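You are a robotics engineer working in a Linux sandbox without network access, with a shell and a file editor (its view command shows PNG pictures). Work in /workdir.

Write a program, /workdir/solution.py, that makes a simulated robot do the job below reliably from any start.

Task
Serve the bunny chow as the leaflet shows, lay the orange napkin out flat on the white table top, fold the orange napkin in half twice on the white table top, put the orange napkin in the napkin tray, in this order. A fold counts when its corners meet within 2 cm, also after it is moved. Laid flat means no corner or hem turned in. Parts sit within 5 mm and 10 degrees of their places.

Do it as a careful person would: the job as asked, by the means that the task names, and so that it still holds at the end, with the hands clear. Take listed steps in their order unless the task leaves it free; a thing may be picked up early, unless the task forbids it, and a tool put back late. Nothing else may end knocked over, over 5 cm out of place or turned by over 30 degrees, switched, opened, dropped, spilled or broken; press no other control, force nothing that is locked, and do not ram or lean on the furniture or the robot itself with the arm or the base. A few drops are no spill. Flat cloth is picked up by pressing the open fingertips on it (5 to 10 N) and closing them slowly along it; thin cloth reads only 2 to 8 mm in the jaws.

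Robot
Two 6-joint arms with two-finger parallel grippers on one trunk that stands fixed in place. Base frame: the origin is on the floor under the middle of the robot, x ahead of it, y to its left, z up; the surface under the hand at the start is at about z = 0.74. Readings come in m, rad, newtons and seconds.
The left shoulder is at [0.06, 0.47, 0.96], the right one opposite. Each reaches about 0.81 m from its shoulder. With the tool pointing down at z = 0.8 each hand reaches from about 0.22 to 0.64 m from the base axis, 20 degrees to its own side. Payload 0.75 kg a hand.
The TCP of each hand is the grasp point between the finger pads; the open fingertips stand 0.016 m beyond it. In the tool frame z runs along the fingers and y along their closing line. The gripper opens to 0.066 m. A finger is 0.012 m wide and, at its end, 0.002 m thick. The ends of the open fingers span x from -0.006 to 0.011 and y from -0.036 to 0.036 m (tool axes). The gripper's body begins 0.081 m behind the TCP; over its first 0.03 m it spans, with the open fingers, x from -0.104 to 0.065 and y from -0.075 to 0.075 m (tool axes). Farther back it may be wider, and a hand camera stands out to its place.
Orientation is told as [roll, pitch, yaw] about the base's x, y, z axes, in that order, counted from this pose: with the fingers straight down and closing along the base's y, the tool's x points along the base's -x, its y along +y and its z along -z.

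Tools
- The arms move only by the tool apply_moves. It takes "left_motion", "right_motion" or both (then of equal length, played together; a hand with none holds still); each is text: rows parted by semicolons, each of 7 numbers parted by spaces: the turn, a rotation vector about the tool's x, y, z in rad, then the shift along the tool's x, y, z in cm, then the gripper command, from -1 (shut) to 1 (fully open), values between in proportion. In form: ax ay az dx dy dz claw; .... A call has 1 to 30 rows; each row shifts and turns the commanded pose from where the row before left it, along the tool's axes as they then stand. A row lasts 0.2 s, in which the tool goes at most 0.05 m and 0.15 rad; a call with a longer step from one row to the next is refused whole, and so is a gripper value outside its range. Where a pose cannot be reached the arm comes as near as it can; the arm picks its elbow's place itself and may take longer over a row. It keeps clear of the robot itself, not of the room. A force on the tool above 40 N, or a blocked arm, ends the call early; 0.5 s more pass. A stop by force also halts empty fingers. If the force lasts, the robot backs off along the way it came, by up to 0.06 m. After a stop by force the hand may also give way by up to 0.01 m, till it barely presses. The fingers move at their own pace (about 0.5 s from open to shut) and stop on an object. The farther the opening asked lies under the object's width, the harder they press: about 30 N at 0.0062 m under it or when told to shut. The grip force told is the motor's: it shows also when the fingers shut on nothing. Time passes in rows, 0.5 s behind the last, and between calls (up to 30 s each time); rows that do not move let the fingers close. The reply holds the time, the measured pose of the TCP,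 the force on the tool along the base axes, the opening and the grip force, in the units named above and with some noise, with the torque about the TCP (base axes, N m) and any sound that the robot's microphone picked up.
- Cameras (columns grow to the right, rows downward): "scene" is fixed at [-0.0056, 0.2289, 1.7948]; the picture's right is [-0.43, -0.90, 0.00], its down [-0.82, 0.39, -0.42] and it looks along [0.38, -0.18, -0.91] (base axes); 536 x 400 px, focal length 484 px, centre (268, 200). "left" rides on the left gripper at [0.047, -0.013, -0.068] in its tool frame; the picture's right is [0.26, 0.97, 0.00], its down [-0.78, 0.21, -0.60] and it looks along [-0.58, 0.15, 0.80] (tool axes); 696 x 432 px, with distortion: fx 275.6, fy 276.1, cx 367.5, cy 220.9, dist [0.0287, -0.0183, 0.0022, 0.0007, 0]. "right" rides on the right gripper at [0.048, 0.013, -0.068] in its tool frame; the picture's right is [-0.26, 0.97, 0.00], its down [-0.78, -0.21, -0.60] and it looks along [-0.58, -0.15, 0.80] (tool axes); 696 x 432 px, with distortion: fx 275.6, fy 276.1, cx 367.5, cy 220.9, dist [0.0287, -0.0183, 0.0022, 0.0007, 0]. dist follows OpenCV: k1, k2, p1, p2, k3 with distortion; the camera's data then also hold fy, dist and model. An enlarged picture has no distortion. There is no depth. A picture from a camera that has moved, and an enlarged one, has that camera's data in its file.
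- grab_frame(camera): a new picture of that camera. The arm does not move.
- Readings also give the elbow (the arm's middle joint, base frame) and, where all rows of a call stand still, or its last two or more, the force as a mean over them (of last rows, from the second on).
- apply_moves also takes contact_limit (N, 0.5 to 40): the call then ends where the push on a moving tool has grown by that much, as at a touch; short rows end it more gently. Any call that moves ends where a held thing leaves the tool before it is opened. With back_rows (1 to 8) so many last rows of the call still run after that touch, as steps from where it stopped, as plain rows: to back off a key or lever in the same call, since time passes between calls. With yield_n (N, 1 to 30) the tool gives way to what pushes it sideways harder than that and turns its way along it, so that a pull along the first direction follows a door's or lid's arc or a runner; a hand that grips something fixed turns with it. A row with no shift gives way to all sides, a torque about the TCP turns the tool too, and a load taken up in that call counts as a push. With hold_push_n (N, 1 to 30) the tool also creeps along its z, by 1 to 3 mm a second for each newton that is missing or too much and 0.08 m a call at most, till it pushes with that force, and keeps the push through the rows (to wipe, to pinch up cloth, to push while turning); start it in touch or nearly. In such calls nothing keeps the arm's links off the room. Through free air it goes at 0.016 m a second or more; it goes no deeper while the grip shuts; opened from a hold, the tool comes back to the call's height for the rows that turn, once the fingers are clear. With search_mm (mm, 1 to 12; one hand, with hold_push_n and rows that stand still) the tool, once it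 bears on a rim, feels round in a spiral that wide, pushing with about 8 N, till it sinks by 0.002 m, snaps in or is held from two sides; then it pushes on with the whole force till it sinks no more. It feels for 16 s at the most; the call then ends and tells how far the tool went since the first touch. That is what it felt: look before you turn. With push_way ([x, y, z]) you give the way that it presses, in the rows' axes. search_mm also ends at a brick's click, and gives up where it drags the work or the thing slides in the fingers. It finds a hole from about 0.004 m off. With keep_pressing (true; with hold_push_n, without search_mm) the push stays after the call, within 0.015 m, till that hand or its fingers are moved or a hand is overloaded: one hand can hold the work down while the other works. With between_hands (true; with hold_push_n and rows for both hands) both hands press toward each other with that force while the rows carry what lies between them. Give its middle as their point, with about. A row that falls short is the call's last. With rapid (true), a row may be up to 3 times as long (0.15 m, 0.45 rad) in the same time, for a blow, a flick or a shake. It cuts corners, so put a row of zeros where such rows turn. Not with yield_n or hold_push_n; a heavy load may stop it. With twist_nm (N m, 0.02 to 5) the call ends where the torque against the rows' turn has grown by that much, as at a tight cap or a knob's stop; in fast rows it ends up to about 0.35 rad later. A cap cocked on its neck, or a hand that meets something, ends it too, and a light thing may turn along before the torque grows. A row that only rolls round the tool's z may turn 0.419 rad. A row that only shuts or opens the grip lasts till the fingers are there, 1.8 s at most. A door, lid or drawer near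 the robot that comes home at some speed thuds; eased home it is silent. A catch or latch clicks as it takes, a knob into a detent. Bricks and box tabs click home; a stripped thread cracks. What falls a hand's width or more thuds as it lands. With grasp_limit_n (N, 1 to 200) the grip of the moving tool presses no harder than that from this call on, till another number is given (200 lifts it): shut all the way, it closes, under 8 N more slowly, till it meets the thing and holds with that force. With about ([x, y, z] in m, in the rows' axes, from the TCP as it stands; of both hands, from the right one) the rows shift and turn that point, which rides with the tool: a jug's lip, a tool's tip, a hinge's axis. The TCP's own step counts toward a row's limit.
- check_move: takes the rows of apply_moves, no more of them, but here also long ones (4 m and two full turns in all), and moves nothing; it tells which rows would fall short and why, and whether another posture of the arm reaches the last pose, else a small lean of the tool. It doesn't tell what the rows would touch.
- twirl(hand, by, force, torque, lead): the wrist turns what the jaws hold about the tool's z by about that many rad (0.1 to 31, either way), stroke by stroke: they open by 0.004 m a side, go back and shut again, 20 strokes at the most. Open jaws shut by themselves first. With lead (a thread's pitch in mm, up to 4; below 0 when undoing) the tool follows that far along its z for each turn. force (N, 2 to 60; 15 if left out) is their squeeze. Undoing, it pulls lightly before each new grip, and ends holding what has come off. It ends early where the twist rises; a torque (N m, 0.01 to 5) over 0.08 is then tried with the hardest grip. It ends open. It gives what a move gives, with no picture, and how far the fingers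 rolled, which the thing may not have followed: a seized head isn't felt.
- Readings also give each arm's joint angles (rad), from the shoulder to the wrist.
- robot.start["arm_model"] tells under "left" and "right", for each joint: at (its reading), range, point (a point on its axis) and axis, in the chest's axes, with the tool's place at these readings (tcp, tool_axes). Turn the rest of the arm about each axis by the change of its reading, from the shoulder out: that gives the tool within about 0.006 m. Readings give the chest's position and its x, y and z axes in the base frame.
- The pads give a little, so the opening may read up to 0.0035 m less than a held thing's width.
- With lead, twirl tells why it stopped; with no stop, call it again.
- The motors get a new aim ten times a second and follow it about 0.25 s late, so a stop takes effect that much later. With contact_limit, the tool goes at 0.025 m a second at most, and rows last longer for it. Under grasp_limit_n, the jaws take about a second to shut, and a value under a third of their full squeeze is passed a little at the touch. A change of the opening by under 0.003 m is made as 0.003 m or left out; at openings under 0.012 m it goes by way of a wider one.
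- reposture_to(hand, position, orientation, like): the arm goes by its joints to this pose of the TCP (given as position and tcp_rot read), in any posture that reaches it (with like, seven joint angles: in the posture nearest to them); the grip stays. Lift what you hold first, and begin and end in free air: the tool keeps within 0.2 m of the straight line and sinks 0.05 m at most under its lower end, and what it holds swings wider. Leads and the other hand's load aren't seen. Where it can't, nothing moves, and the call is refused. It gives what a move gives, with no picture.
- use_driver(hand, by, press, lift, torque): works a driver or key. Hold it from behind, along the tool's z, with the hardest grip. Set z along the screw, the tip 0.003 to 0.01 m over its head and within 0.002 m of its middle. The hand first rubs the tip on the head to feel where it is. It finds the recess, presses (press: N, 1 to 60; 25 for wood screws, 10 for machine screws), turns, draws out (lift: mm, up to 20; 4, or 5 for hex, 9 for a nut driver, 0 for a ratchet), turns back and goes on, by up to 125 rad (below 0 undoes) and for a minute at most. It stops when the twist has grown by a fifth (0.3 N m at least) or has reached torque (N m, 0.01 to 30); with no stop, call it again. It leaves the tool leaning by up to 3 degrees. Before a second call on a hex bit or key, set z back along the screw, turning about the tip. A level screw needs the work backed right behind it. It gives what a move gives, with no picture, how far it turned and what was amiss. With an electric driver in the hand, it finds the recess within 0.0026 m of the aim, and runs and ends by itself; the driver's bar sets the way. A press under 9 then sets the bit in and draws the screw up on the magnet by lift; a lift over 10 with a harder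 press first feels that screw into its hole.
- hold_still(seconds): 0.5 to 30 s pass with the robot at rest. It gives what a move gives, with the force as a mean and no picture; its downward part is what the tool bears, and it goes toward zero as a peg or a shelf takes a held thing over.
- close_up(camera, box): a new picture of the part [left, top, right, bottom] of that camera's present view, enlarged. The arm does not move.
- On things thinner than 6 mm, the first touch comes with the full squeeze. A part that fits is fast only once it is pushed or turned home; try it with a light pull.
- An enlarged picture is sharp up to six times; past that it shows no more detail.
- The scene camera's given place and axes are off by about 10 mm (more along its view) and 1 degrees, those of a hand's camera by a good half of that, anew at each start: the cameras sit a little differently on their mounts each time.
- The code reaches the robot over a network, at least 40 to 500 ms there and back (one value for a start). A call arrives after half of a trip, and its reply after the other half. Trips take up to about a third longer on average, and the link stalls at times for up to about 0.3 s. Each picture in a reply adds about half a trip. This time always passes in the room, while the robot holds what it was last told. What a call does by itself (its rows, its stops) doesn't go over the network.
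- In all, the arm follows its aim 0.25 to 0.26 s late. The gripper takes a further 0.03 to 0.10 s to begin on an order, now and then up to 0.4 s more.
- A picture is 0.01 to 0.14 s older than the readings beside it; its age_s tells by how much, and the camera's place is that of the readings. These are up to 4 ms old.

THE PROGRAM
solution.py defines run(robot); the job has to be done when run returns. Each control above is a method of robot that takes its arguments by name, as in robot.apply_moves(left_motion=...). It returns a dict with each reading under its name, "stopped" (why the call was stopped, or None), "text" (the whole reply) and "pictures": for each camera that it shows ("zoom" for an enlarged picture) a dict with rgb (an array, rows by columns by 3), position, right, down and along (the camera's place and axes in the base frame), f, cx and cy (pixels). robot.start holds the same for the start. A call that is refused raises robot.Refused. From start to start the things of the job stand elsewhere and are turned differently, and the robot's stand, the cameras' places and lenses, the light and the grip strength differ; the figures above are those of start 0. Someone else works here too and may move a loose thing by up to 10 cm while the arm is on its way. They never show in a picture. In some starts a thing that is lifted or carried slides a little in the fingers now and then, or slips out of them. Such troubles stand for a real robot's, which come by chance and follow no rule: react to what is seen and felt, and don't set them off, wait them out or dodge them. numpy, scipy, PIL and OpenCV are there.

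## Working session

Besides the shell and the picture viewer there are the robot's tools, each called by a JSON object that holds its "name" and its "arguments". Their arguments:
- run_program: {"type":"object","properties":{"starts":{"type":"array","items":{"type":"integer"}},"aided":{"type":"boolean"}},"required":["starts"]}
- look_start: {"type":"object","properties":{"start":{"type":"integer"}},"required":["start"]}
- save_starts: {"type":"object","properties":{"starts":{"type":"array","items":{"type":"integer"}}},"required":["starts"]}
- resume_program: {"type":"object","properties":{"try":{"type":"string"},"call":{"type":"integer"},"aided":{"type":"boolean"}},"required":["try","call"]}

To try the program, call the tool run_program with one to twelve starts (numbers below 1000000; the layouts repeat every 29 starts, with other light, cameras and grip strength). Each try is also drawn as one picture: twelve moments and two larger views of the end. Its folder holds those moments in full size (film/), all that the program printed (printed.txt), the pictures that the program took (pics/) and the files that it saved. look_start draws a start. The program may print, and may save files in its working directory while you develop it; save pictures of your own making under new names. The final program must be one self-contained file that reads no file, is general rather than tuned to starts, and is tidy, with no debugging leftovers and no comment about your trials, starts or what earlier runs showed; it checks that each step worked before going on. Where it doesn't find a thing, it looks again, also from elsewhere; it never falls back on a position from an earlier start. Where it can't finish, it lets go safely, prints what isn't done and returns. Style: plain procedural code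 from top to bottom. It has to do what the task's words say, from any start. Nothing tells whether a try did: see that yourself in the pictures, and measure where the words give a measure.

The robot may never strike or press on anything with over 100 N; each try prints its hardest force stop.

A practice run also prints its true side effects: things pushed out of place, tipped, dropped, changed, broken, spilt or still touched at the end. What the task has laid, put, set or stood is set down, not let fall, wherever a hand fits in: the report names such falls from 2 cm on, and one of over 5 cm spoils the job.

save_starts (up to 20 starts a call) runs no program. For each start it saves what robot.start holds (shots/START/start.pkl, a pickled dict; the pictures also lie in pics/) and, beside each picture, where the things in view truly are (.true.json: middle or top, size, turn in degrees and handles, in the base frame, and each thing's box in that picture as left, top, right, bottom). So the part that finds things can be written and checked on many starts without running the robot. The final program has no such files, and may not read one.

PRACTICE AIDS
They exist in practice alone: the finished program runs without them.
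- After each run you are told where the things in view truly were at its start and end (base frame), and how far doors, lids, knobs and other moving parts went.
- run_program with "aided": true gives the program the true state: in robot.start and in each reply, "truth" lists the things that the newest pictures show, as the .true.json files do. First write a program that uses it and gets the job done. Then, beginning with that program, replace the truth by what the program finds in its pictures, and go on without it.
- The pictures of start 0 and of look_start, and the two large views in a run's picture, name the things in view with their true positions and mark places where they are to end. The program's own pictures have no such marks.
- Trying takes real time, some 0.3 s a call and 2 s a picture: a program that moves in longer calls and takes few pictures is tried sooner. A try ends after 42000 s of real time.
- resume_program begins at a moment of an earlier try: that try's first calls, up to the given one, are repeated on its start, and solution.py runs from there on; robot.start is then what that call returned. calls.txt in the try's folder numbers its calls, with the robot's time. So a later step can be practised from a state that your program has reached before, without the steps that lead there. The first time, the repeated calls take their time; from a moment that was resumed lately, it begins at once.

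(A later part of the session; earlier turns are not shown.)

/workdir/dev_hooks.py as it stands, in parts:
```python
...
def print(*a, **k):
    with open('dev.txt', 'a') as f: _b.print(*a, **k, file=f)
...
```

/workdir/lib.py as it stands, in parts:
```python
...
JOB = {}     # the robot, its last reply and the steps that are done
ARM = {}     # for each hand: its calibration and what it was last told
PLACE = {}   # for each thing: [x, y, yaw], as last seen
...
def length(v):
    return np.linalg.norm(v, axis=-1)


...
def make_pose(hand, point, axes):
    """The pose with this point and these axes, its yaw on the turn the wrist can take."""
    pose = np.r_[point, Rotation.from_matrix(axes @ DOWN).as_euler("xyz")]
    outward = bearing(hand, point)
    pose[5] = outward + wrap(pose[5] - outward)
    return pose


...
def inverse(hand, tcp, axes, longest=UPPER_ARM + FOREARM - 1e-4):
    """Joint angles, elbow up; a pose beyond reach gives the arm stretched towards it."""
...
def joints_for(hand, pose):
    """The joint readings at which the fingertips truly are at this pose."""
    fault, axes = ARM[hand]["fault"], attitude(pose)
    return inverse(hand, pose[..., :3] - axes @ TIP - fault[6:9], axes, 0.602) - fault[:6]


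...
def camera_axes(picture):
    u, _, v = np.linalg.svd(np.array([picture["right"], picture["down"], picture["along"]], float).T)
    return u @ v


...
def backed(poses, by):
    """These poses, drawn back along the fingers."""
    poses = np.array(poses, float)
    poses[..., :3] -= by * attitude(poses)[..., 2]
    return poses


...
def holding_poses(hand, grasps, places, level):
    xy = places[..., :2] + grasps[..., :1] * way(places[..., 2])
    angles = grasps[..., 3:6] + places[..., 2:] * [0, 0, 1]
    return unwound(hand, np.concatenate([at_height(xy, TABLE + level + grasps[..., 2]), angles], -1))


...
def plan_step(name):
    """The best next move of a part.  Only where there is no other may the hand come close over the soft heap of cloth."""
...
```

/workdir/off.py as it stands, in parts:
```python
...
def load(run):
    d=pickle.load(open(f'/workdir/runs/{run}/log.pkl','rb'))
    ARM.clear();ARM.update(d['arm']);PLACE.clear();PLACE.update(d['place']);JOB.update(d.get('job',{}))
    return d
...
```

```bash
cd /workdir && cat > t76.py <<'E'
import glob,re,sys
for f in sorted(glob.glob('runs/%s_start*/dev.txt'%sys.argv[1])):
    print('==',f.split('start')[1][:-8]);cur=None
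    for l in open(f):
        if l.startswith(('LIFTED 2','CHECK 4','F2','TRAY')) or 'pinched U' in l: print('  ',l.strip()[:125])
        if l.startswith('PATH'): cur=l.split()[1:3];out=[]
        elif cur and re.match(r'\s+(hang|mid|low) \[',l):
            v=re.findall(r'>\d: ([-\d,]+)',l);m=l.split('max')[1].strip()
            if 'low' in l: print('   %-3s c%-3s hang %s mid %s | %-40s max %s %s'%(*cur,*out,' '.join(v),m,re.findall(r'\[0\.[^]]*\] span \S+',l)[0]));cur=None
            else: out.append('%3s'%m)
E
python3 t76.py 192
```

```text
== 113
== 116
== 117
   pinched U 34 L 34 shift 2/2 y 1,1 top 19
   LIFTED 2 seen [[120, 120], [120, 117]] true [114 116 113 118] [-25 -27 -27 -29] h [42, 47] [0.002, 0.0024] True
   Z4  c153 hang  61 mid  47 | -18,-9,-1 -26,-15,-1 -22,-15,1           max 30 [0.0016, 0.0024] span -2
   S   c0   hang  37 mid  29 | -29,-11,-1 -32,-15,-1 -31,-18,1          max 36 [0.0016, 0.0024] span -1
   Z0  c0   hang  41 mid  34 | -16,-5,0 -23,-6,0 -23,-8,3               max 25 [0.0016, 0.0024] span -1
   Z3  c63  hang  29 mid  25 | -13,-2,0 -23,-8,0 -18,-8,3               max 25 [0.0016, 0.0024] span -0
   A5  c0   hang  43 mid  38 | -33,-6,-3 -36,-12,-3 -80,-13,-3          max 81 [0.0016, 0.0024] span -1
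   A8  c42  hang 133 mid 123 | -2,3,-1 -5,-4,-1 -100,-21,-2             max 103 [0.0016, 0.0024] span -1
   AS  c0   hang  73 mid  79 | 0,2,-1 -5,1,-2 -89,-31,-3                max 95 [0.0016, 0.0024] span -1
   A0  c0   hang  52 mid  93 | -2,3,-1 -5,0,-1 -77,-21,-1               max 80 [0.0016, 0.0024] span -1
   A3  c0   hang  70 mid  78 | -1,3,0 -8,2,-1 -83,-36,-1                max 92 [0.0016, 0.0024] span -0
   A5  c0   hang  74 mid  81 | 0,1,-1 -1,-3,-2 -82,-40,-3               max 92 [0.0016, 0.0024] span -0
   CHECK 4 true 91 top 28 excess [2. 9.] unfilled 0.077 hump 18
   F2 max 91 rel 36,-80,0 40,-82,1 38,-80,2 c3 [414. -72.   1.] open 0.26 top 28
== 118
   pinched U 31 L 32 shift 2/2 y -4,-1 top 19
   LIFTED 2 seen [[123, 121], [124, 124]] true [119 120 117 125] [-23 -14 -25 -13] h [44, 44] [0.0032, 0.0018] True
   pinched U 26 L 28 shift -1/-1 y 0,-1 top 21
   LIFTED 2 seen [[115, 120], [123, 118]] true [119 115 118 119] [-24 -24 -26 -25] h [45, 46] [0.0023, 0.0023] True
   A3  c0   hang  29 mid  23 | -1,-2,-2 -15,6,-4 -27,6,-4               max 28 [0.0023, 0.0023] span -1
   A5  c0   hang  57 mid  38 | -31,-37,-2 -35,23,-3 -58,-7,-3           max 59 [0.0023, 0.0023] span -1
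   A8  c138 hang  53 mid  58 | -44,-41,-4 -34,27,-4 -70,2,-4            max 70 [0.0023, 0.0023] span 2
   AS  c0   hang  50 mid  49 | -30,-41,-1 -14,12,-3 -28,13,-3           max 56 [0.0023, 0.0023] span -0
   A0  c0   hang  41 mid  49 | -29,-39,-2 -12,2,-4 -20,-4,-4            max 49 [0.0023, 0.0023] span 1
   Z3  c72  hang  46 mid  45 | -64,-29,0 -68,-8,0 -67,-17,1             max 70 [0.0023, 0.0023] span 1
   Z4  c159 hang  58 mid  37 | -48,-31,-1 -44,-3,0 -66,-8,0             max 66 [0.0023, 0.0023] span -2
   S   c0   hang  40 mid  48 | -6,-32,0 -24,-14,0 -25,-20,0             max 33 [0.0023, 0.0023] span 0
   Z0  c0   hang  24 mid  29 | -2,-27,-1 -13,-3,0 -12,-6,2              max 27 [0.0023, 0.0023] span -3
   Z3  c72  hang  36 mid  31 | -5,-39,-2 -20,-14,-2 -17,-17,-1          max 39 [0.0023, 0.0023] span 2
   CHECK 4 true 39 top 19 excess [ 3. 13.] unfilled 0.077 hump 20
   F2 max 39 rel 2,-4,-1 -12,21,-1 -18,-17,1 c3 [ 446. -150.    2.] open 0.27 top 19
   TRAY max 31 rel 6,-1,-2 10,12,-4 -8,-13,-1 c3 [291. 380.  10.] open 0.27 top 23
== 119
   pinched U 35 L 34 shift 0/-1 y 2,-3 top 18
   LIFTED 2 seen [[115, 121], [126, 119]] true [119 113 118 118] [-16 -25 -21 -21] h [44, 44] [0.0024, 0.0024] True
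   Z3  c9   hang  50 mid  27 | -9,-3,0 -13,-2,2 -8,0,8                  max 13 [0.0024, 0.0024] span -1
   Z4  c98  hang  71 mid  61 | -10,-4,-2 -18,-5,0 -10,-3,7              max 19 [0.0024, 0.0024] span -1
   S   c0   hang  19 mid  23 | -14,-2,-1 -16,-5,1 -15,-5,7              max 17 [0.0024, 0.0024] span -1
   Z0  c0   hang  25 mid  20 | -10,-1,-1 -13,-2,1 -9,-1,8               max 13 [0.0024, 0.0024] span -1
   A3  c0   hang  15 mid  30 | 1,5,-1 -12,3,-2 -29,11,-2                max 31 [0.0024, 0.0024] span -0
   A5  c0   hang  61 mid  67 | 0,4,-2 -10,1,-3 -45,-5,-4                max 45 [0.0024, 0.0024] span 0
   A8  c72  hang 112 mid  95 | -1,3,-1 -12,1,-2 -48,-7,-3               max 48 [0.0024, 0.0024] span -0
   AS  c0   hang  38 mid  55 | 0,4,-3 -7,7,-4 -53,4,-4                  max 53 [0.0024, 0.0024] span 0
   A0  c0   hang  25 mid  50 | 0,3,-2 -5,1,-3 -36,-7,-3                 max 37 [0.0024, 0.0024] span -0
   A5  c0   hang  41 mid  53 | -2,4,-2 -10,3,-3 -46,-6,-4               max 47 [0.0024, 0.0024] span 0
   CHECK 4 true 46 top 25 excess [ 8. 10.] unfilled 0.087 hump 17
   F2 max 46 rel 8,-36,1 8,-45,2 4,-46,4 c3 [ 389. -116.    0.] open 0.26 top 25
   TRAY max 8 rel 2,-6,1 1,-8,2 -2,-5,4 c3 [384. 348.   6.] open 0.27 top 21
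== 120
   pinched U 32 L 7 shift 5/3 y 6,12 top 20
   LIFTED 2 seen [[131, 125], [137, 128]] true [116 114 137 129] [-23 -10  -4  -2] h [43, 44] [0.0022, 0.0019] False
   pinched U 32 L 31 shift 3/3 y -0,1 top 24
   LIFTED 2 seen [[127, 122], [132, 122]] true [117 117 132 118] [-25 -15  -7 -16] h [43, 46] [0.0025, 0.0019] True
   pinched U 25 L 22 shift 4/3 y 2,10 top 18
   LIFTED 2 seen [[121, 119], [121, 122]] true [117 117 116 119] [-21 -20 -19 -21] h [45, 46] [0.0028, 0.0025] True
   A0  c0   hang  22 mid  27 | 0,-1,-2 -2,-4,-3 -20,2,-3                max 20 [0.0028, 0.0025] span -2
   A3  c0   hang  23 mid  29 | -1,1,-2 -5,1,-4 -22,3,-4                 max 22 [0.0028, 0.0025] span -0
   A5  c0   hang  78 mid  58 | 0,2,-3 -8,-2,-3 -57,-24,-3               max 62 [0.0028, 0.0025] span -1
   A8  c13  hang 114 mid  89 | -8,3,-2 -18,-3,-2 -99,-42,-2             max 108 [0.0028, 0.0025] span 0
   AS  c0   hang  45 mid  62 | 0,0,-3 -8,2,-4 -89,-43,-3                max 99 [0.0028, 0.0025] span 1
   Z0  c0   hang  49 mid  12 | -7,-2,-1 -9,2,0 -2,-9,12                 max 18 [0.0028, 0.0025] span -2
   Z3  c53  hang  45 mid  25 | -7,-3,0 -13,-2,0 0,-8,12                 max 18 [0.0028, 0.0025] span -4
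   Z4  c142 hang  69 mid  55 | -13,-6,-2 -18,-6,-2 0,-9,12              max 23 [0.0028, 0.0025] span -4
   S   c0   hang  50 mid  15 | -11,0,0 -13,-1,1 -9,-9,11                max 17 [0.0028, 0.0025] span -3
   Z3  c53  hang  40 mid  23 | -11,-4,-1 -14,-4,0 -3,-8,11              max 16 [0.0028, 0.0025] span -2
   CHECK 4 true 16 top 17 excess [5. 8.] unfilled 0.081 hump 19
   F2 max 16 rel 9,-4,-12 6,-5,-13 -5,-8,-12 c3 [ 452. -155.   14.] open 0.27 top 17
== 121
   pinched U 32 L 30 shift -1/-1 y 3,-2 top 20
   LIFTED 2 seen [[123, 120], [123, 123]] true [121 117 121 122] [-17 -15 -15 -13] h [45, 42] [0.0018, 0.002] True
   pinched U 27 L 22 shift -3/-1 y 5,-7 top 20
   LIFTED 2 seen [[123, 121], [123, 123]] true [123 115 116 124] [-23 -18 -22 -15] h [46, 46] [0.0018, 0.002] True
   Z0  c0   hang  99 mid  91 | 19,-83,-1 -29,-60,16 -11,-14,2           max 85 [0.0018, 0.002] span -2
   Z3  c131 hang 115 mid 122 | 18,-110,-3 -47,-81,11 -5,-14,1           max 112 [0.0016, 0.002] span -0
   Z4  c220 hang 125 mid 130 | 24,-132,0 -51,-118,6 -8,-16,5            max 134 [0.0016, 0.002] span 0
   S   c8   hang 124 mid 104 | 3,-94,-1 -64,-94,15 -30,-31,2            max 115 [0.0016, 0.002] span -1
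   A0  c0   hang 115 mid 116 | 25,-94,25 -19,-98,-2 -12,-14,-4          max 100 [0.0018, 0.002] span -1
   A3  c0   hang 127 mid 148 | 24,-82,25 -1,-104,1 -11,-14,-4           max 104 [0.0016, 0.002] span -0
   A5  c17  hang 138 mid 142 | 28,-119,21 -19,-119,2 -34,7,-5           max 143 [0.0016, 0.002] span -0
   A8  c187 hang 121 mid 173 | 7,-135,24 -19,-111,0 -47,-4,-4           max 144 [0.0016, 0.002] span 2
   AS  c0   hang 148 mid 139 | 31,-119,0 8,-80,-4 -36,-2,-4             max 135 [0.0016, 0.002] span -0
   A5  c17  hang 164 mid 198 | 13,-176,10 16,-131,-5 -33,-28,-5         max 177 [0.0016, 0.002] span -2
   CHECK 4 true 180 top 34 excess [31. 55.] unfilled 0.292 hump 18
   F2 max 180 rel -49,-102,0 -88,-130,15 42,-7,4 c3 [359. -89.   1.] open 0.31 top 34
== 122
   pinched U 35 L 33 shift 1/2 y -3,0 top 18
   LIFTED 2 seen [[119, 115], [120, 122]] true [119 118 122 121] [-14 -11 -15  -8] h [46, 45] [0.0023, 0.002] True
   AS  c0   hang 124 mid 145 | 30,-124,2 30,-121,1 -74,24,0             max 180 [0.0023, 0.002] span -1
   A0  c0   hang 127 mid 139 | 38,-115,1 34,-123,0 -17,-1,0             max 132 [0.0023, 0.002] span -1
   A3  c0   hang 141 mid 147 | 32,-130,0 28,-134,-1 -20,10,0            max 152 [0.0023, 0.0016] span -1
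   A5  c0   hang 158 mid 163 | 30,-148,-7 20,-163,-6 -22,11,0           max 179 [0.0023, 0.0016] span -1
   A8  c115 hang 172 mid 182 | 8,-153,-23 -16,-183,-13 -44,29,0         max 214 [0.0023, 0.0016] span -1
   S   c0   hang 142 mid 116 | 16,-98,0 -5,-105,-1 -16,-10,0            max 105 [0.0023, 0.0016] span -2
   Z0  c0   hang 128 mid 122 | 21,-109,-1 -1,-120,-2 -2,-2,2            max 120 [0.0023, 0.0016] span -1
   Z3  c45  hang 154 mid 160 | 19,-135,-6 -15,-168,-5 -2,-24,-3         max 169 [0.0023, 0.0016] span -1
   Z4  c135 hang 164 mid 175 | 20,-142,-6 -7,-184,-5 9,-30,-4           max 184 [0.0023, 0.0016] span -0
   Z3  c45  hang 157 mid 165 | 20,-135,-7 -32,-168,-6 9,-28,-5          max 171 [0.0023, 0.0016] span -0
   CHECK 4 true 172 top 33 excess [19. 55.] unfilled 0.276 hump 18
   F2 max 172 rel 106,99,-1 44,98,-2 -7,-29,4 c3 [ 413. -103.    2.] open 0.3 top 33
== 123
== 124
   pinched U 31 L 28 shift 1/2 y 6,-1 top 22
   LIFTED 2 seen [[130, 123], [128, 124]] true [121 119 129 121] [-16  -9 -16  -8] h [44, 44] [0.0015, 0.0022] True
   A8  c42  hang 209 mid 155 | -14,-164,0 -51,-100,0 -18,-26,0          max 164 [0.0015, 0.0022] span -0
   AS  c0   hang 200 mid 145 | 28,-152,0 -39,-130,0 -15,1,0             max 159 [0.0015, 0.0022] span 1
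   A0  c0   hang 197 mid 197 | 10,-134,0 -18,-203,0 -3,-3,0             max 204 [0.0015, 0.0022] span 0
   A3  c0   hang 208 mid 192 | 33,-164,-1 -29,-211,0 0,-3,0             max 213 [0.0015, 0.0022] span 1
   A5  c0   hang 232 mid 201 | 27,-203,1 -38,-182,1 -22,-15,1           max 205 [0.0015, 0.0022] span 1
   Z4  c123 hang 193 mid 232 | 9,-194,-11 -21,-254,-13 -12,-26,-6       max 255 [0.0015, 0.0022] span -0
   S   c0   hang 211 mid 190 | -15,-108,3 -49,-162,-5 -10,-13,-2        max 169 [0.0015, 0.0022] span -1
   Z0  c0   hang 175 mid 183 | -1,-112,6 -39,-175,-4 -6,-7,3            max 179 [0.0015, 0.0022] span 0
   Z3  c32  hang 242 mid 254 | 12,-176,2 -42,-242,-7 -8,-10,2           max 246 [0.0015, 0.0022] span 2
   Z3  c32  hang 223 mid 243 | 37,-179,-6 -32,-250,-9 -11,-12,-2        max 252 [0.0015, 0.0022] span 3
   CHECK 4 true 254 top 29 excess [  9. 115.] unfilled 0.238 hump 22
   F2 max 254 rel 124,206,-8 31,171,-5 -15,-6,2 c3 [ 439. -151.    9.] open 0.37 top 29
== 97
== 98
   pinched U 35 L 34 shift 0/-0 y 2,-2 top 18
   LIFTED 2 seen [[118, 119], [124, 119]] true [115 115 116 119] [-17 -17 -19 -17] h [46, 45] [0.0023, 0.0023] True
   A3  c0   hang  38 mid  53 | 2,2,-4 -7,4,-5 -30,13,-5                 max 35 [0.0023, 0.0023] span 1
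   A5  c0   hang  24 mid  19 | -2,1,-4 -14,8,-5 -52,12,-5               max 53 [0.0023, 0.0023] span 0
   A8  c125 hang  89 mid  72 | -1,2,-2 -18,10,-3 -113,-40,-3            max 120 [0.0023, 0.0023] span 1
   AS  c0   hang  67 mid  73 | 1,2,-4 -11,10,-5 -100,-54,-4             max 116 [0.0023, 0.0023] span 1
   A0  c0   hang  51 mid 108 | 1,3,-3 -10,9,-5 -97,-49,-3               max 111 [0.0023, 0.0023] span 1
   S   c0   hang  48 mid  45 | -28,-9,-1 -31,-9,1 -26,-29,1             max 39 [0.0023, 0.0023] span -2
   Z0  c0   hang  41 mid  17 | -12,-2,0 -12,2,4 -4,-11,4                max 15 [0.0023, 0.0023] span -3
   Z3  c33  hang  38 mid  22 | -11,-2,0 -18,-3,2 -1,-10,5               max 19 [0.0023, 0.0023] span -4
   Z4  c105 hang  77 mid  36 | -39,-5,-12 -43,-8,-12 -23,-13,-8         max 45 [0.0023, 0.0023] span -2
   Z3  c33  hang  47 mid  37 | -13,-1,0 -18,-3,3 0,-9,5                 max 19 [0.0023, 0.0023] span -4
   CHECK 4 true 18 top 15 excess [3. 5.] unfilled 0.060 hump 11
   F2 max 18 rel 17,-4,-2 13,-6,-4 0,-8,-5 c3 [ 435. -150.    6.] open 0.27 top 15
```

```bash
cd /workdir && head -40 runs/192_start116/dev.txt | cut -c1-200; echo; tail -25 runs/192_start113/dev.txt | cut -c1-170
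```

```text
   [24] stop:  [('left ', "(row 12: the arm would meet the robot's body; short by 0.006 m and 0.017 ")]
SERVE FAILED loaf
Not done: loaf, plug, chutney, carrot, raita, spoon, napkin laid flat, first fold, second fold, napkin in the tray, board back in its place
END [] 714.7

   take {'left': array([ 0.4331,  0.2298,  0.74  ,  0.    , -0.45  , -1.2578]), 'right': array([ 0.4126,  0.0826,  0.74  ,  0.    , -0.6   ,  0.7346])}
   touch [ 2 -3  5] 7N 36 [1 4 5] 7N 36 loose [13, 12] gap [(0.0038, 3), (0.0, 26)] 0 [5, 5]
LAY share 0.327 slack 204 [0.86 0.   0.83 0.  ] 355,202,1 319,153,20 402,44,3 451,273,8 open 0.34 top 64 d01,12,23,30,02,13 [64, 138, 234, 120, 165, 179]
   found [[0.45, 0.28, 4.24, 0.86], [0.4, 0.04, 1.44, 0.83], [0.34, 0.12, 1.6, 0.59], [0.37, 0.27, 4.64, 0.42], [0.3, 0.16, 0.16, 0.36], [0.3, 0.2, -0.39, 0.09], [0.51, 0
   pair 1 {'left': array([0.455, 0.276, 4.24 , 0.855]), 'right': array([0.405, 0.042, 1.44 , 0.834])}
   corner left [ 0.    -0.004  0.     0.037]
   corner right [-0.006  0.002 -0.16   0.053]
   take {'left': array([ 0.4419,  0.2361,  0.74  ,  0.    , -0.45  , -1.2578]), 'right': array([ 0.414 ,  0.0782,  0.74  ,  0.    , -0.6   ,  0.4946])}
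   touch [ 1 -2  5] 7N 36 [1 4 5] 6N 36 loose [12, 12] gap [(0.0026, 4), (0.0005, 3)] 0 [5, 5]
   [342] stop: row 1 (right hand): the held thing left the tool; the comma []
LAY share 0.351 slack 203 [0.88 0.   0.83 0.  ] 355,202,1 322,149,29 406,35,4 460,276,8 open 0.37 top 62 d01,12,23,30,02,13 [68, 144, 247, 129, 175, 189]
   found [[0.41, 0.03, 1.36, 0.88], [0.46, 0.28, 4.24, 0.85], [0.34, 0.12, 1.52, 0.66], [0.38, 0.27, 4.88, 0.41], [0.3, 0.16, 0.16, 0.39], [0.3, 0.2, -0.4, 0.09], [0.51, 
   pair 1 {'left': array([0.464, 0.278, 4.24 , 0.855]), 'right': array([0.408, 0.032, 1.36 , 0.876])}
   corner left [ 0.002 -0.004  0.     0.039]
   corner right [-0.002  0.002  0.     0.016]
   take {'left': array([ 0.4534,  0.2385,  0.74  ,  0.    , -0.45  , -1.2578]), 'right': array([ 0.4187,  0.0697,  0.74  ,  0.    , -0.6   ,  0.5746])}
   touch [ 2 -2  5] 6N 36 [3 3 5] 7N 36 loose [13, 12] gap [(0.0042, 4), (0.0, 1)] 2 [5, 5]
Not done: napkin laid flat, first fold, second fold, napkin in the tray, board back in its place
END ['loaf', 'plug', 'chutney', 'carrot', 'raita', 'spoon'] 572.4
   TRUE loaf [0.7 1.6] yaw 0 tilt 0 [0.749, 0.809]
   TRUE plug [1.6 3.7] yaw 0 tilt 0 [0.8, 0.824]
   TRUE chutney [-0.2 -1.6] yaw 0 tilt 0 [0.749, 0.781]
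   TRUE carrot [ 0.5 -0. ] yaw 0 tilt 0 [0.749, 0.781]
   TRUE raita [-0.5 -1. ] yaw 0 tilt 0 [0.749, 0.781]
   TRUE spoon [ 0.3 -0.3] yaw 0 tilt 0 [0.749, 0.761]
```

```bash
cd /workdir && sed -n '/^def pick_up/,/^def put_aside/p' src/p5_serve.py | grep -v '#D$' | head -60; sed -n '/^def measure(/,/^def [a-z_]*(/p;/^def look_for(/,/^def [a-z_]*(/p' src/p*.py | grep -v '#D$'; python3 - <<'E'
import pickle,numpy as np
np.set_printoptions(precision=3,suppress=True)
d=pickle.load(open('runs/192_start116/log.pkl','rb'));print(d['place']);print({h:a['fault'] for h,a in d['arm'].items()})
E
ls runs/192_start116/pics | wc -l; ls runs/192_start116/pics | sed -n '40,46p'
```

```text
def pick_up(name, hand, grasp):
    """Take a part with this grasp.  Gives its origin and axes in the tool's frame, or None."""
    level, above = LEVEL.get(name, 0.0), SIZE[name][3] - grasp[2]
    planned = holding_poses(hand, grasp, PLACE[name], level)
    park(other(hand))
    travel(hand, backed(planned, HOVER + above), OPENING)
    tilt = 0.1 if level and name != "plug" else 0.008
    fit = measure(look(hand), name, 0.03, tilt=tilt)
    if not fit:
        look_for(name)
        return None
    pose = holding_poses(hand, grasp, PLACE[name], level)
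    if length(pose[:2] - planned[:2]) > 0.015 or abs(pose[5] - planned[5]) > 0.25:
        return None
    if level:
        pose[:2] += fit["axes"][:2, 2] * (grasp[2] + above / 2)
        pose[2] = max(pose[2], TABLE + BOARD_TOP + 0.001)
    if not reach_down(name, hand, pose, above, wide_enough(grasp[6]), tilt):
        return None
    set_opening([hand], 0.0, grasp_limit_n=GRIP[name])
    set_opening([hand], 0.0)
    if not grasp[6] * (0.7 if name in BREAD else 1.0) - 0.004 < gap(hand) < grasp[6] + 0.005:
        let_go(hand, grasp[6])
        return None
    now = where(hand)
    origin, axes = attitude(now).T @ (body_of(name)[1] - now[:3]), attitude(now).T @ fit["axes"]
    origin[1] = -grasp[2] * axes[1, 2]
    LEVEL.pop(name, None)
    glide({hand: raised(pose, 0.035)}, pace=0.012)
    return None if has_lost(hand, name, grasp) else (origin, axes)


def pose_for(hand, hold, place, level, roll=0.0):
    """The hand's pose at which what it holds is at this place."""
    axes, pivot = turn(2, place[2]) @ turn(0, roll), np.array([0, 0, 0.006])
    tool = axes @ hold[1].T
    return make_pose(hand, at_height(place, TABLE + level) + pivot - axes @ pivot - tool @ hold[0], tool)


def see_held(view, name, hold, width):
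    """Fit the part between the fingers, which squash the bread.  Gives its origin and axes in the tool's frame."""
    tip, tool = view["tool"]
    closing = np.abs(hold[1][1])
    squash = 1 - closing ** 2 * (1 - view["gap"] / width) * (name in BREAD)
    fits = [fit_shape(view, lambda eye: edges_of(name, eye / squash) * np.r_[squash, squash, 1, 1, 1],
                      tip + tool @ (hold[0] + shift), tool @ hold[1], np.r_[0.004 - 0.003 * closing, 0.015 + 0.05 * closing],
                      reaches=(16, 10, 6, 4, 3))
            for shift in ([0, 0, 0], [0, 0, 0.007], [0.005, 0, 0], [-0.005, 0, 0])]
    fit = max(fits, key=lambda fit: fit["met"] * (1.15 if fit is fits[0] else 1))
    return (tool.T @ (fit["origin"] - tip), tool.T @ fit["axes"]) if fit["share"] > 0.45 and fit["met"] > 20 else hold


def held_body(view, name, hold):
    tip, tool = view["tool"]
    return [(name, tip + tool @ hold[0], tool @ hold[1])]


def load_of(name, hold):
    """What travel() has to know of a held part."""
    points = np.vstack([at_height(loop[::4], z) for rings in BODIES[name] for loop, z in rings])
def measure(view, name, reach, held=(), tilt=0.008):
    """Find a thing within this reach of its last place and fit its edges.  Gives the fit, if it is sound."""
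    places, level = [PLACE[name]], LEVEL.get(name, 0.0)
    if reach:
        others = [thing for thing in PLACE if thing in PATCH and thing != name and name != "board" and not (level and thing in ("board", "loaf"))]
        guess, score = spot([view], name, PLACE[name][:2] - reach, PLACE[name][:2] + reach, level, others)
        guess[2] = PLACE[name][2] + wrap(guess[2] - PLACE[name][2], PERIOD.get(name, 1e-9))
        places += [guess] * (score > 0.2)
    on_top = [body_of(part) for part in on_board() if name == "board" or (name, part) == ("loaf", "plug")]
    free = without(view, [*held, *on_top])
    spread = [0.01, 0.01, 0.002 + tilt / 30, tilt, tilt, 0.1 if name in PERIOD else 0.001]
    fit = max((fit_thing(view, name, at_height(place, TABLE + level), turn(2, place[2]), spread, reaches=(14, 8, 4, 2, 2), free=free)
               for place in places), key=lambda fit: fit["met"])
    if fit["share"] < 0.5 or fit["met"] * fit["share"] < (30 if name in ("board", "tray") else 18):
        return None
    settle(name, place_of(fit))
    return fit


def on_board():
def look_for(name):
    """Search for a part that is not where it was: first around there, then all over the table."""
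    if name in PLACE:
        view = look_at(nearer_hand(PLACE[name]), PLACE[name], 0.3)
        measure(view, "board", 0.0)
        for level in (0.0, BOARD_TOP):
            LEVEL[name] = level
            if measure(view, name, 0.14, tilt=0.1) and (distance_to("board", at_height(PLACE[name], 0.0))[0] < 0) == (level > 0):
                return True
    for shift in (0.03, -0.04):
        for hand in HANDS:
            travel(hand, overview_poses(hand, shift * SIDE[hand])[0])
        find_things(overview(HANDS, shift))
        if name in PLACE and measure(look_at(nearer_hand(PLACE[name]), PLACE[name], 0.22), name, 0.04):
            return True
    return False


# ---------------------------------------------------------------- planning the grasps

GRIP = {"loaf": 9, "plug": 6, "chutney": 20, "carrot": 20, "raita": 20, "spoon": 20}
BREAD = ("loaf", "plug")
HOVER = 0.05


def seat_of(name):
{'board': array([ 0.294, -0.204,  4.677]), 'tray': array([0.381, 0.434, 0.225]), 'leaflet': array([ 0.617, -0.156, -0.028]), 'heap': array([0.483, 0.181, 0.   ]), 'loaf': array([ 0.448, -0.088,  1.1  ]), 'plug': array([0.382, 0.018, 2.9  ]), 'chutney': array([ 0.388, -0.398,  0.   ]), 'carrot': array([ 0.548, -0.07 ,  0.   ]), 'raita': array([ 0.28 , -0.372,  0.   ]), 'spoon': array([ 0.488, -0.192,  3.6  ])}
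{'left': array([ 0.001,  0.017, -0.003,  0.047,  0.038,  0.008,  0.001, -0.   ,
        0.003,  0.004, -0.002, -0.005, -0.012,  0.012,  0.007]), 'right': array([ 0.005,  0.003, -0.005,  0.02 , -0.025,  0.091, -0.001,  0.   ,
        0.   , -0.   ,  0.001, -0.005, -0.007, -0.011, -0.002])}
684
028_right.png
029_right.json
029_right.png
030_left.json
030_left.png
033_right.json
033_right.png
```

View /workdir/runs/192_start116/film.png

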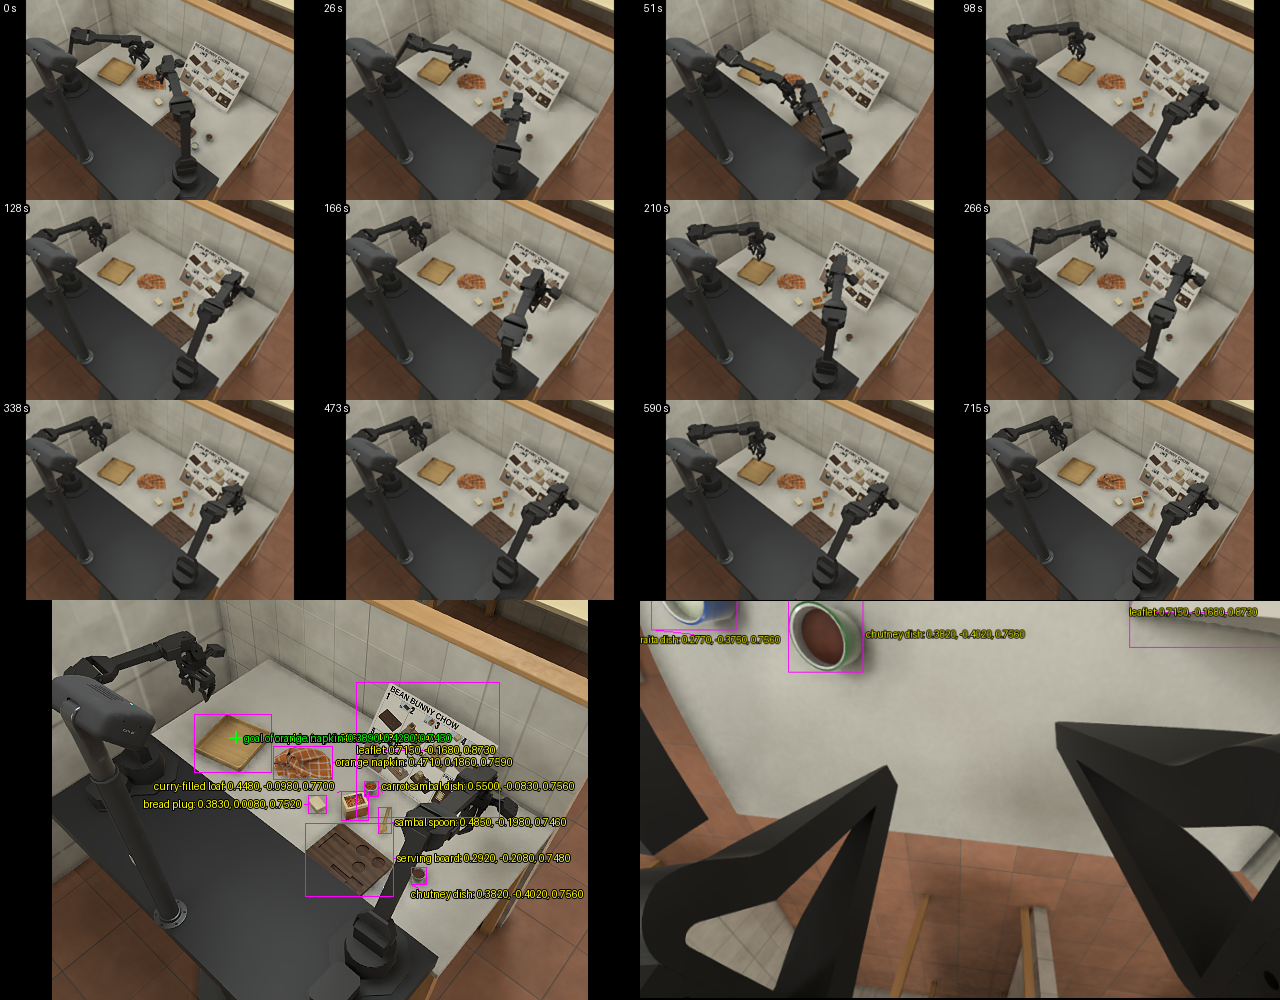

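```bash
cd /workdir && sed -n '18,40p' runs/192_start116/calls.txt | cut -c1-150; python3 - <<'E'
import json,glob,numpy as np
np.set_printoptions(precision=2,suppress=True)
for f in sorted(glob.glob('runs/192_start116/pics/*.json'))[14:40]:
    d=json.load(open(f));print(f[-14:],np.array(d['position']),np.array(d['along']),np.array(d['right']))
E
sed -n '/^def overview_poses/,$p' src/p3_survey.py | grep -v '#D$'; sed -n '/^def park/,/^def lower/p' src/p4_room.py | head -40
```

```text
18 13.8 s grab_frame
19 17.5 s apply_moves
20 17.6 s grab_frame
21 17.7 s grab_frame
22 17.9 s grab_frame
23 18.0 s grab_frame
24 21.1 s apply_moves
25 21.2 s grab_frame
26 21.3 s grab_frame
27 21.5 s grab_frame
28 26.2 s apply_moves
29 26.3 s grab_frame
30 26.5 s grab_frame
31 26.6 s grab_frame
32 28.7 s apply_moves
33 28.8 s grab_frame
34 28.9 s grab_frame
35 31.6 s apply_moves
36 31.7 s grab_frame
37 31.8 s grab_frame
38 38.9 s apply_moves
39 42.0 s apply_moves
40 42.1 s grab_frame
/020_left.json [0.39 0.51 0.98] [-0.02 -0.7  -0.72] [ 1.   -0.05  0.02]
022_right.json [ 0.3  -0.01  0.99] [ 0.15 -0.87 -0.47] [ 0.9   0.31 -0.29]
023_right.json [ 0.3  -0.01  0.99] [ 0.15 -0.87 -0.47] [ 0.9   0.31 -0.29]
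/024_left.json [0.16 0.56 0.94] [ 0.92 -0.33 -0.23] [ 0.3   0.94 -0.14]
/025_left.json [0.16 0.56 0.94] [ 0.92 -0.33 -0.23] [ 0.3   0.94 -0.14]
028_right.json [ 0.21 -0.17  0.97] [ 0.86 -0.27 -0.43] [ 0.14  0.94 -0.32]
029_right.json [ 0.21 -0.17  0.97] [ 0.86 -0.27 -0.43] [ 0.14  0.94 -0.32]
/030_left.json [0.15 0.47 0.94] [ 0.98 -0.03 -0.19] [-0.    0.98 -0.19]
033_right.json [ 0.24 -0.37  1.02] [ 0.75  0.39 -0.54] [-0.43  0.9   0.07]
/034_left.json [0.43 0.18 0.93] [-0.27  0.92 -0.29] [-0.94 -0.32 -0.14]
/035_left.json [0.43 0.18 0.93] [-0.27  0.92 -0.29] [-0.94 -0.32 -0.14]
037_right.json [ 0.42 -0.45  1.03] [ 0.17  0.73 -0.67] [-0.71  0.56  0.43]
038_right.json [ 0.42 -0.45  1.03] [ 0.17  0.73 -0.67] [-0.71  0.56  0.43]
041_right.json [ 0.33 -0.19  1.06] [ 0.37  0.01 -0.93] [-0.81  0.49 -0.32]
042_right.json [ 0.33 -0.19  1.06] [ 0.37  0.01 -0.93] [-0.81  0.49 -0.32]
/046_left.json [0.4  0.01 0.95] [-0.46 -0.83 -0.3 ] [ 0.83 -0.52  0.17]
/047_left.json [0.4  0.01 0.95] [-0.46 -0.83 -0.3 ] [ 0.83 -0.52  0.17]
/050_left.json [ 0.22 -0.07  1.01] [ 0.39 -0.71 -0.59] [ 0.83  0.55 -0.12]
/051_left.json [ 0.22 -0.07  1.01] [ 0.39 -0.71 -0.59] [ 0.83  0.55 -0.12]
/053_left.json [0.19 0.03 0.92] [ 0.48 -0.84 -0.25] [ 0.83  0.53 -0.2 ]
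/054_left.json [0.19 0.03 0.92] [ 0.48 -0.84 -0.25] [ 0.83  0.53 -0.21]
/056_left.json [ 0.18 -0.08  1.  ] [ 0.69 -0.4  -0.61] [ 0.14  0.89 -0.43]
063_right.json [ 0.49 -0.46  0.96] [ 0.32  0.35 -0.88] [-0.7   0.72  0.02]
064_right.json [ 0.49 -0.46  0.96] [ 0.32  0.35 -0.88] [-0.7   0.72  0.02]
067_right.json [ 0.52 -0.35  1.03] [-0.01 -0.66 -0.75] [ 0.98  0.15 -0.15]
068_right.json [ 0.52 -0.35  1.03] [-0.01 -0.66 -0.75] [ 0.98  0.15 -0.15]
def overview_poses(hand, shift):
    side = SIDE[hand]
    return [np.array([x, side * y + shift, z, 0.0, pitch, -0.26 * side])
            for x, y, z, pitch in ((0.28, 0.3, 1.06, 0.15), (0.39, 0.22, 1.06, 0.05), (0.46, 0.32, 1.06, -0.15))]


def overview(hands, shift):
    """Pictures of the whole table from high up."""
    views = []
    for step in range(3):
        glide({hand: overview_poses(hand, shift * SIDE[hand])[step] for hand in hands}, opening=OPENING)
        views += [look(hand) for hand in hands]
    return views


def find_board_and_tray(views):
    """Find both roughly, and which way round the board lies."""
    for name in ("board", "tray"):
        PLACE[name], score = spot(views, name, (0.15, -0.7), (0.65, 0.8))
        if score < 0.25:
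            return False
    PLACE["board"] = max((PLACE["board"] + [0, 0, half] for half in (0, np.pi)), key=lambda place: sum(
        fit_thing(view, "board", *lying_at(place), LOOSE, reaches=(10, 6, 3, 2))["met"] for view in views))
    return True


def survey(shift):
    """Look over the table and calibrate both arms on the fingers, the board and the tray.
    Gives the pictures taken, or none if they do not agree."""
    views = overview(HANDS, shift)
    for hand in HANDS:
        ARM[hand]["white"] = np.median([view["white"] for view in views if view["hand"] == hand], 0)
    sightings = [s for hand in HANDS for s in sight_fingers(hand, [view for view in views if view["hand"] == hand])]
    if sightings:
        calibrate(sightings)
    if not find_board_and_tray([place_view(view) for view in views]):
        return []
    sightings += [s for view in views for s in sight_things(view)]
    for plan in ({"right": ("board", 6), "left": ("tray", 4)}, {"left": ("board", 4)}):
        if sightings:
            calibrate(sightings)
        poses = {hand: calibration_poses(hand, *plan[hand]) if hand in plan else [rest_pose(hand)] for hand in HANDS}
        for step in range(max(len(p) for p in poses.values())):
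            glide({hand: poses[hand][step] for hand in HANDS if step < len(poses[hand])})
            for hand in plan:
                if step < len(poses[hand]):
                    views.append(look(hand))
                    sightings += sight_things(views[-1])
    sound = [s for s, error in zip(sightings, calibrate(sightings)) if error < 9] if sightings else []
    if len(sound) < 0.7 * len(sightings) or any(sum(s["hand"] == hand for s in sound) < 5 for hand in HANDS):
        return []
    calibrate(sound)
    return [place_view(view) for view in views]
def park(hand):
    if length(ARM[hand]["goal"] - rest_pose(hand)) > 0.01:
        travel(hand, rest_pose(hand))


def view_pose(hand, target, distance, slant=0.0):
    """A clear pose from which the hand's camera looks down on this point: as steeply as it can, or with this slant from its own side."""
    target = at_height(target, TABLE)
    yaw = 0.0 if slant else bearing(hand, target) / 2
    angles = combinations(np.array([-0.3, 0.0, 0.3]) - SIDE[hand] * slant, np.arange(-0.7, 0.55, 0.1), yaw + np.arange(-1.2, 1.3, 0.3))
    poses = unwound(hand, aim_camera(hand, target, distance, angles))
    eyes, _ = camera_at(hand, poses[:, :3], attitude(poses), ARM[hand]["fault"])
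    cost = (length(unit(eyes - target)[:, :2] - [0.0, SIDE[hand] * slant]) * 3 + np.abs(angles[:, 0] + SIDE[hand] * slant)
            + np.abs(angles[:, 2] - yaw) * 0.4 + strain(hand, poses)
            + 50 * (clearance(poses, hand_points(OPENING)) < 0.035) + 50 * (poses[:, 2] < TABLE + 0.09))
    return poses[cost.argmin()]


def nearer_hand(point):
    return "left" if point[1] > 0.05 else "right"


def look_at(hand, target, distance, slant=0.0, **carrying):
    park(other(hand))
    travel(hand, view_pose(hand, target, distance, slant), **(carrying or {"opening": OPENING}))
    return look(hand)


# ---------------------------------------------------------------- touching down

def push_felt(hand):
    return JOB["reply"][hand + "_wrist_force"][2] - ARM[hand]["idle"]


def lower(poses, heights):
```

```bash
cd /workdir && ls runs/192_start116; sed -n '40,82p' runs/192_start116/calls.txt | tr '\n' ';' | sed 's/grab_frame/G/g; s/apply_moves/M/g'; python3 - <<'E'
import json,glob,numpy as np,pickle
exec(open('lib.py').read())
np.set_printoptions(precision=2,suppress=True,linewidth=160)
d=pickle.load(open('runs/192_start116/log.pkl','rb'));ARM.update(d['arm']);PLACE.update(d['place']);JOB.update(d['job'])
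print();last=None
for f in sorted(glob.glob('runs/192_start116/pics/*right.json'))[:42]:
    p=json.load(open(f));A=camera_axes(p)@ARM['right']['mount'][1].T;t=np.array(p['position'])-A@ARM['right']['mount'][0]
    if last is None or length(t-last)>.002: print(f[-14:-11],make_pose('right',t,A),inverse('right',t,A))
    last=t
print(ARM['right']['goal'],plan_step('loaf'))
c,h,g,pl=plan_step('loaf');P=backed(holding_poses(h,g,PLACE['loaf'],0.),.07);print(P,joints_for(h,P))
E
```

```text
calls.txt
dev.txt
film
film.png
log.pkl
pics
printed.txt
solution.py
40 42.1 s G;41 42.2 s G;42 46.0 s M;43 46.0 s G;44 46.1 s G;45 47.8 s M;46 47.9 s G;47 48.0 s G;48 50.9 s M;49 51.0 s G;50 60.1 s M;51 66.7 s M;52 67.8 s M;53 67.9 s G;54 68.0 s G;55 74.2 s M;56 74.2 s G;57 74.3 s G;58 76.9 s M;59 80.3 s M;60 81.1 s M;61 81.1 s G;62 81.2 s G;63 81.3 s G;64 83.0 s M;65 83.0 s G;66 83.2 s G;67 83.3 s G;68 84.9 s M;69 85.0 s G;70 85.1 s G;71 85.2 s G;72 90.5 s M;73 94.5 s M;74 94.6 s G;75 94.7 s G;76 97.6 s M;77 101.5 s M;78 102.3 s M;79 102.4 s G;80 102.5 s G;81 102.6 s G;82 104.3 s M;
000 [ 0.34 -0.11  1.04 -0.01  0.01  0.  ] [ 0.92  0.35  1.17 -0.    1.65  0.92]
005 [ 0.29 -0.3   1.07 -0.01  0.16  0.26] [ 0.62 -0.14  1.71  0.05  1.73  0.36]
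010 [ 0.39 -0.22  1.07 -0.    0.07  0.26] [0.63 0.25 1.22 0.02 1.74 0.38]
013 [ 0.46 -0.32  1.06 -0.01 -0.12  0.26] [ 0.37  0.16  1.36 -0.02  1.51  0.1 ]
017 [ 0.28 -0.18  0.92 -0.04 -0.14 -0.84] [ 0.99  0.15  1.89 -0.13  1.18  1.88]
022 [ 0.31 -0.08  0.95 -0.41 -0.31 -0.85] [ 1.06  0.8   0.79 -0.15  2.04  1.94]
028 [ 0.28 -0.19  0.93 -0.45 -0.34  0.26] [ 1.2   0.17  1.89 -0.54  1.32  1.21]
033 [ 0.3  -0.33  0.97 -0.03 -0.37  0.69] [ 0.48 -0.46  2.37  0.07  0.87 -0.24]
037 [ 0.44 -0.39  0.98  0.41 -0.2   1.09] [ 0.03  0.28  1.55  0.36  1.6  -1.15]
041 [ 0.36 -0.19  0.98 -0.24  0.49  1.15] [ 0.91  0.46  1.28 -0.36  1.81 -0.32]
063 [ 0.52 -0.43  0.89  0.06  0.14  1.04] [ 0.11  0.52  1.4  -0.07  1.35 -0.9 ]
067 [ 0.52 -0.4   0.96 -0.17 -0.03 -1.15] [ 0.17  0.49  1.2  -0.07  1.61  1.32]
074 [ 0.31 -0.24  1.09 -0.13  0.09 -1.29] [ 0.68 -0.01  1.48  0.14  1.76  1.98]
078 [ 0.38 -0.35  1.1  -0.13  0.01 -1.29] [0.35 0.03 1.41 0.02 1.84 1.64]
082 [ 0.28 -0.41  1.11 -0.14 -0.18 -1.26] [ 0.42 -0.33  1.75 -0.17  1.88  1.65]
087 [ 0.52 -0.44  0.9  -0.13  0.07 -1.16] [0.06 0.54 1.32 0.02 1.43 1.21]
094 [ 0.38 -0.24  1.08 -0.14  0.09 -1.29] [0.56 0.18 1.26 0.13 1.81 1.86]
099 [ 0.45 -0.36  1.1  -0.14  0.   -1.29] [0.28 0.26 1.11 0.01 1.9  1.58]
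102 [ 0.35 -0.41  1.11 -0.16 -0.18 -1.26] [ 0.31 -0.12  1.56 -0.19  1.85  1.55]
107 [ 0.52 -0.44  0.9  -0.13  0.07 -1.16] [0.06 0.53 1.33 0.02 1.43 1.21]
111 [ 0.52 -0.43  0.88  0.08  0.14  1.14] [ 0.11  0.55  1.38 -0.08  1.35 -1.  ]
115 [ 0.52 -0.4   0.97 -0.17 -0.02 -1.15] [ 0.17  0.51  1.17 -0.06  1.62  1.32]
122 [ 0.31 -0.24  1.09 -0.13  0.09 -1.3 ] [ 0.67 -0.01  1.47  0.14  1.76  1.98]
[ 0.45 -0.09  0.86  0.    0.1   0.39] (np.float64(4.440892098500626e-16), 'right', array([-0.  ,  0.  ,  0.04,  0.  , -0.  ,  1.57,  0.06]), None)
[ 0.45 -0.09  0.85  0.   -0.    2.67] [ 0.78  0.77  1.04 -0.02  1.37 -1.98]
```

```bash
cd /workdir && ls runs/192_start116/film; cat runs/192_start116/printed.txt | head; python3 - <<'E'
import cv2,glob,numpy as np
f=sorted(glob.glob('runs/192_start116/film/*.png'))
a=[cv2.resize(cv2.imread(x),(696,432)) for x in f[1:4]]
b=[cv2.imread('runs/192_start116/pics/%s.png'%x) for x in ('046_left','056_left','063_right')]
cv2.imwrite('v/a.png',cv2.resize(np.vstack([np.hstack(a),np.hstack(b)]),None,fx=.8,fy=.8))
E
sed -n '/^def find_things/,/^def [a-z_]*(/p' src/p4_room.py | grep -v '#D$'; grep -v '#D$' src/p6_board.py | sed -n '/^def draw_out_board/,/^def [a-z_]*(/p'
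```

```text
00_0s.png
01_26s.png
02_51s.png
03_98s.png
04_128s.png
05_166s.png
06_210s.png
07_266s.png
08_338s.png
09_473s.png
10_590s.png
11_715s.png
SERVE FAILED loaf
```

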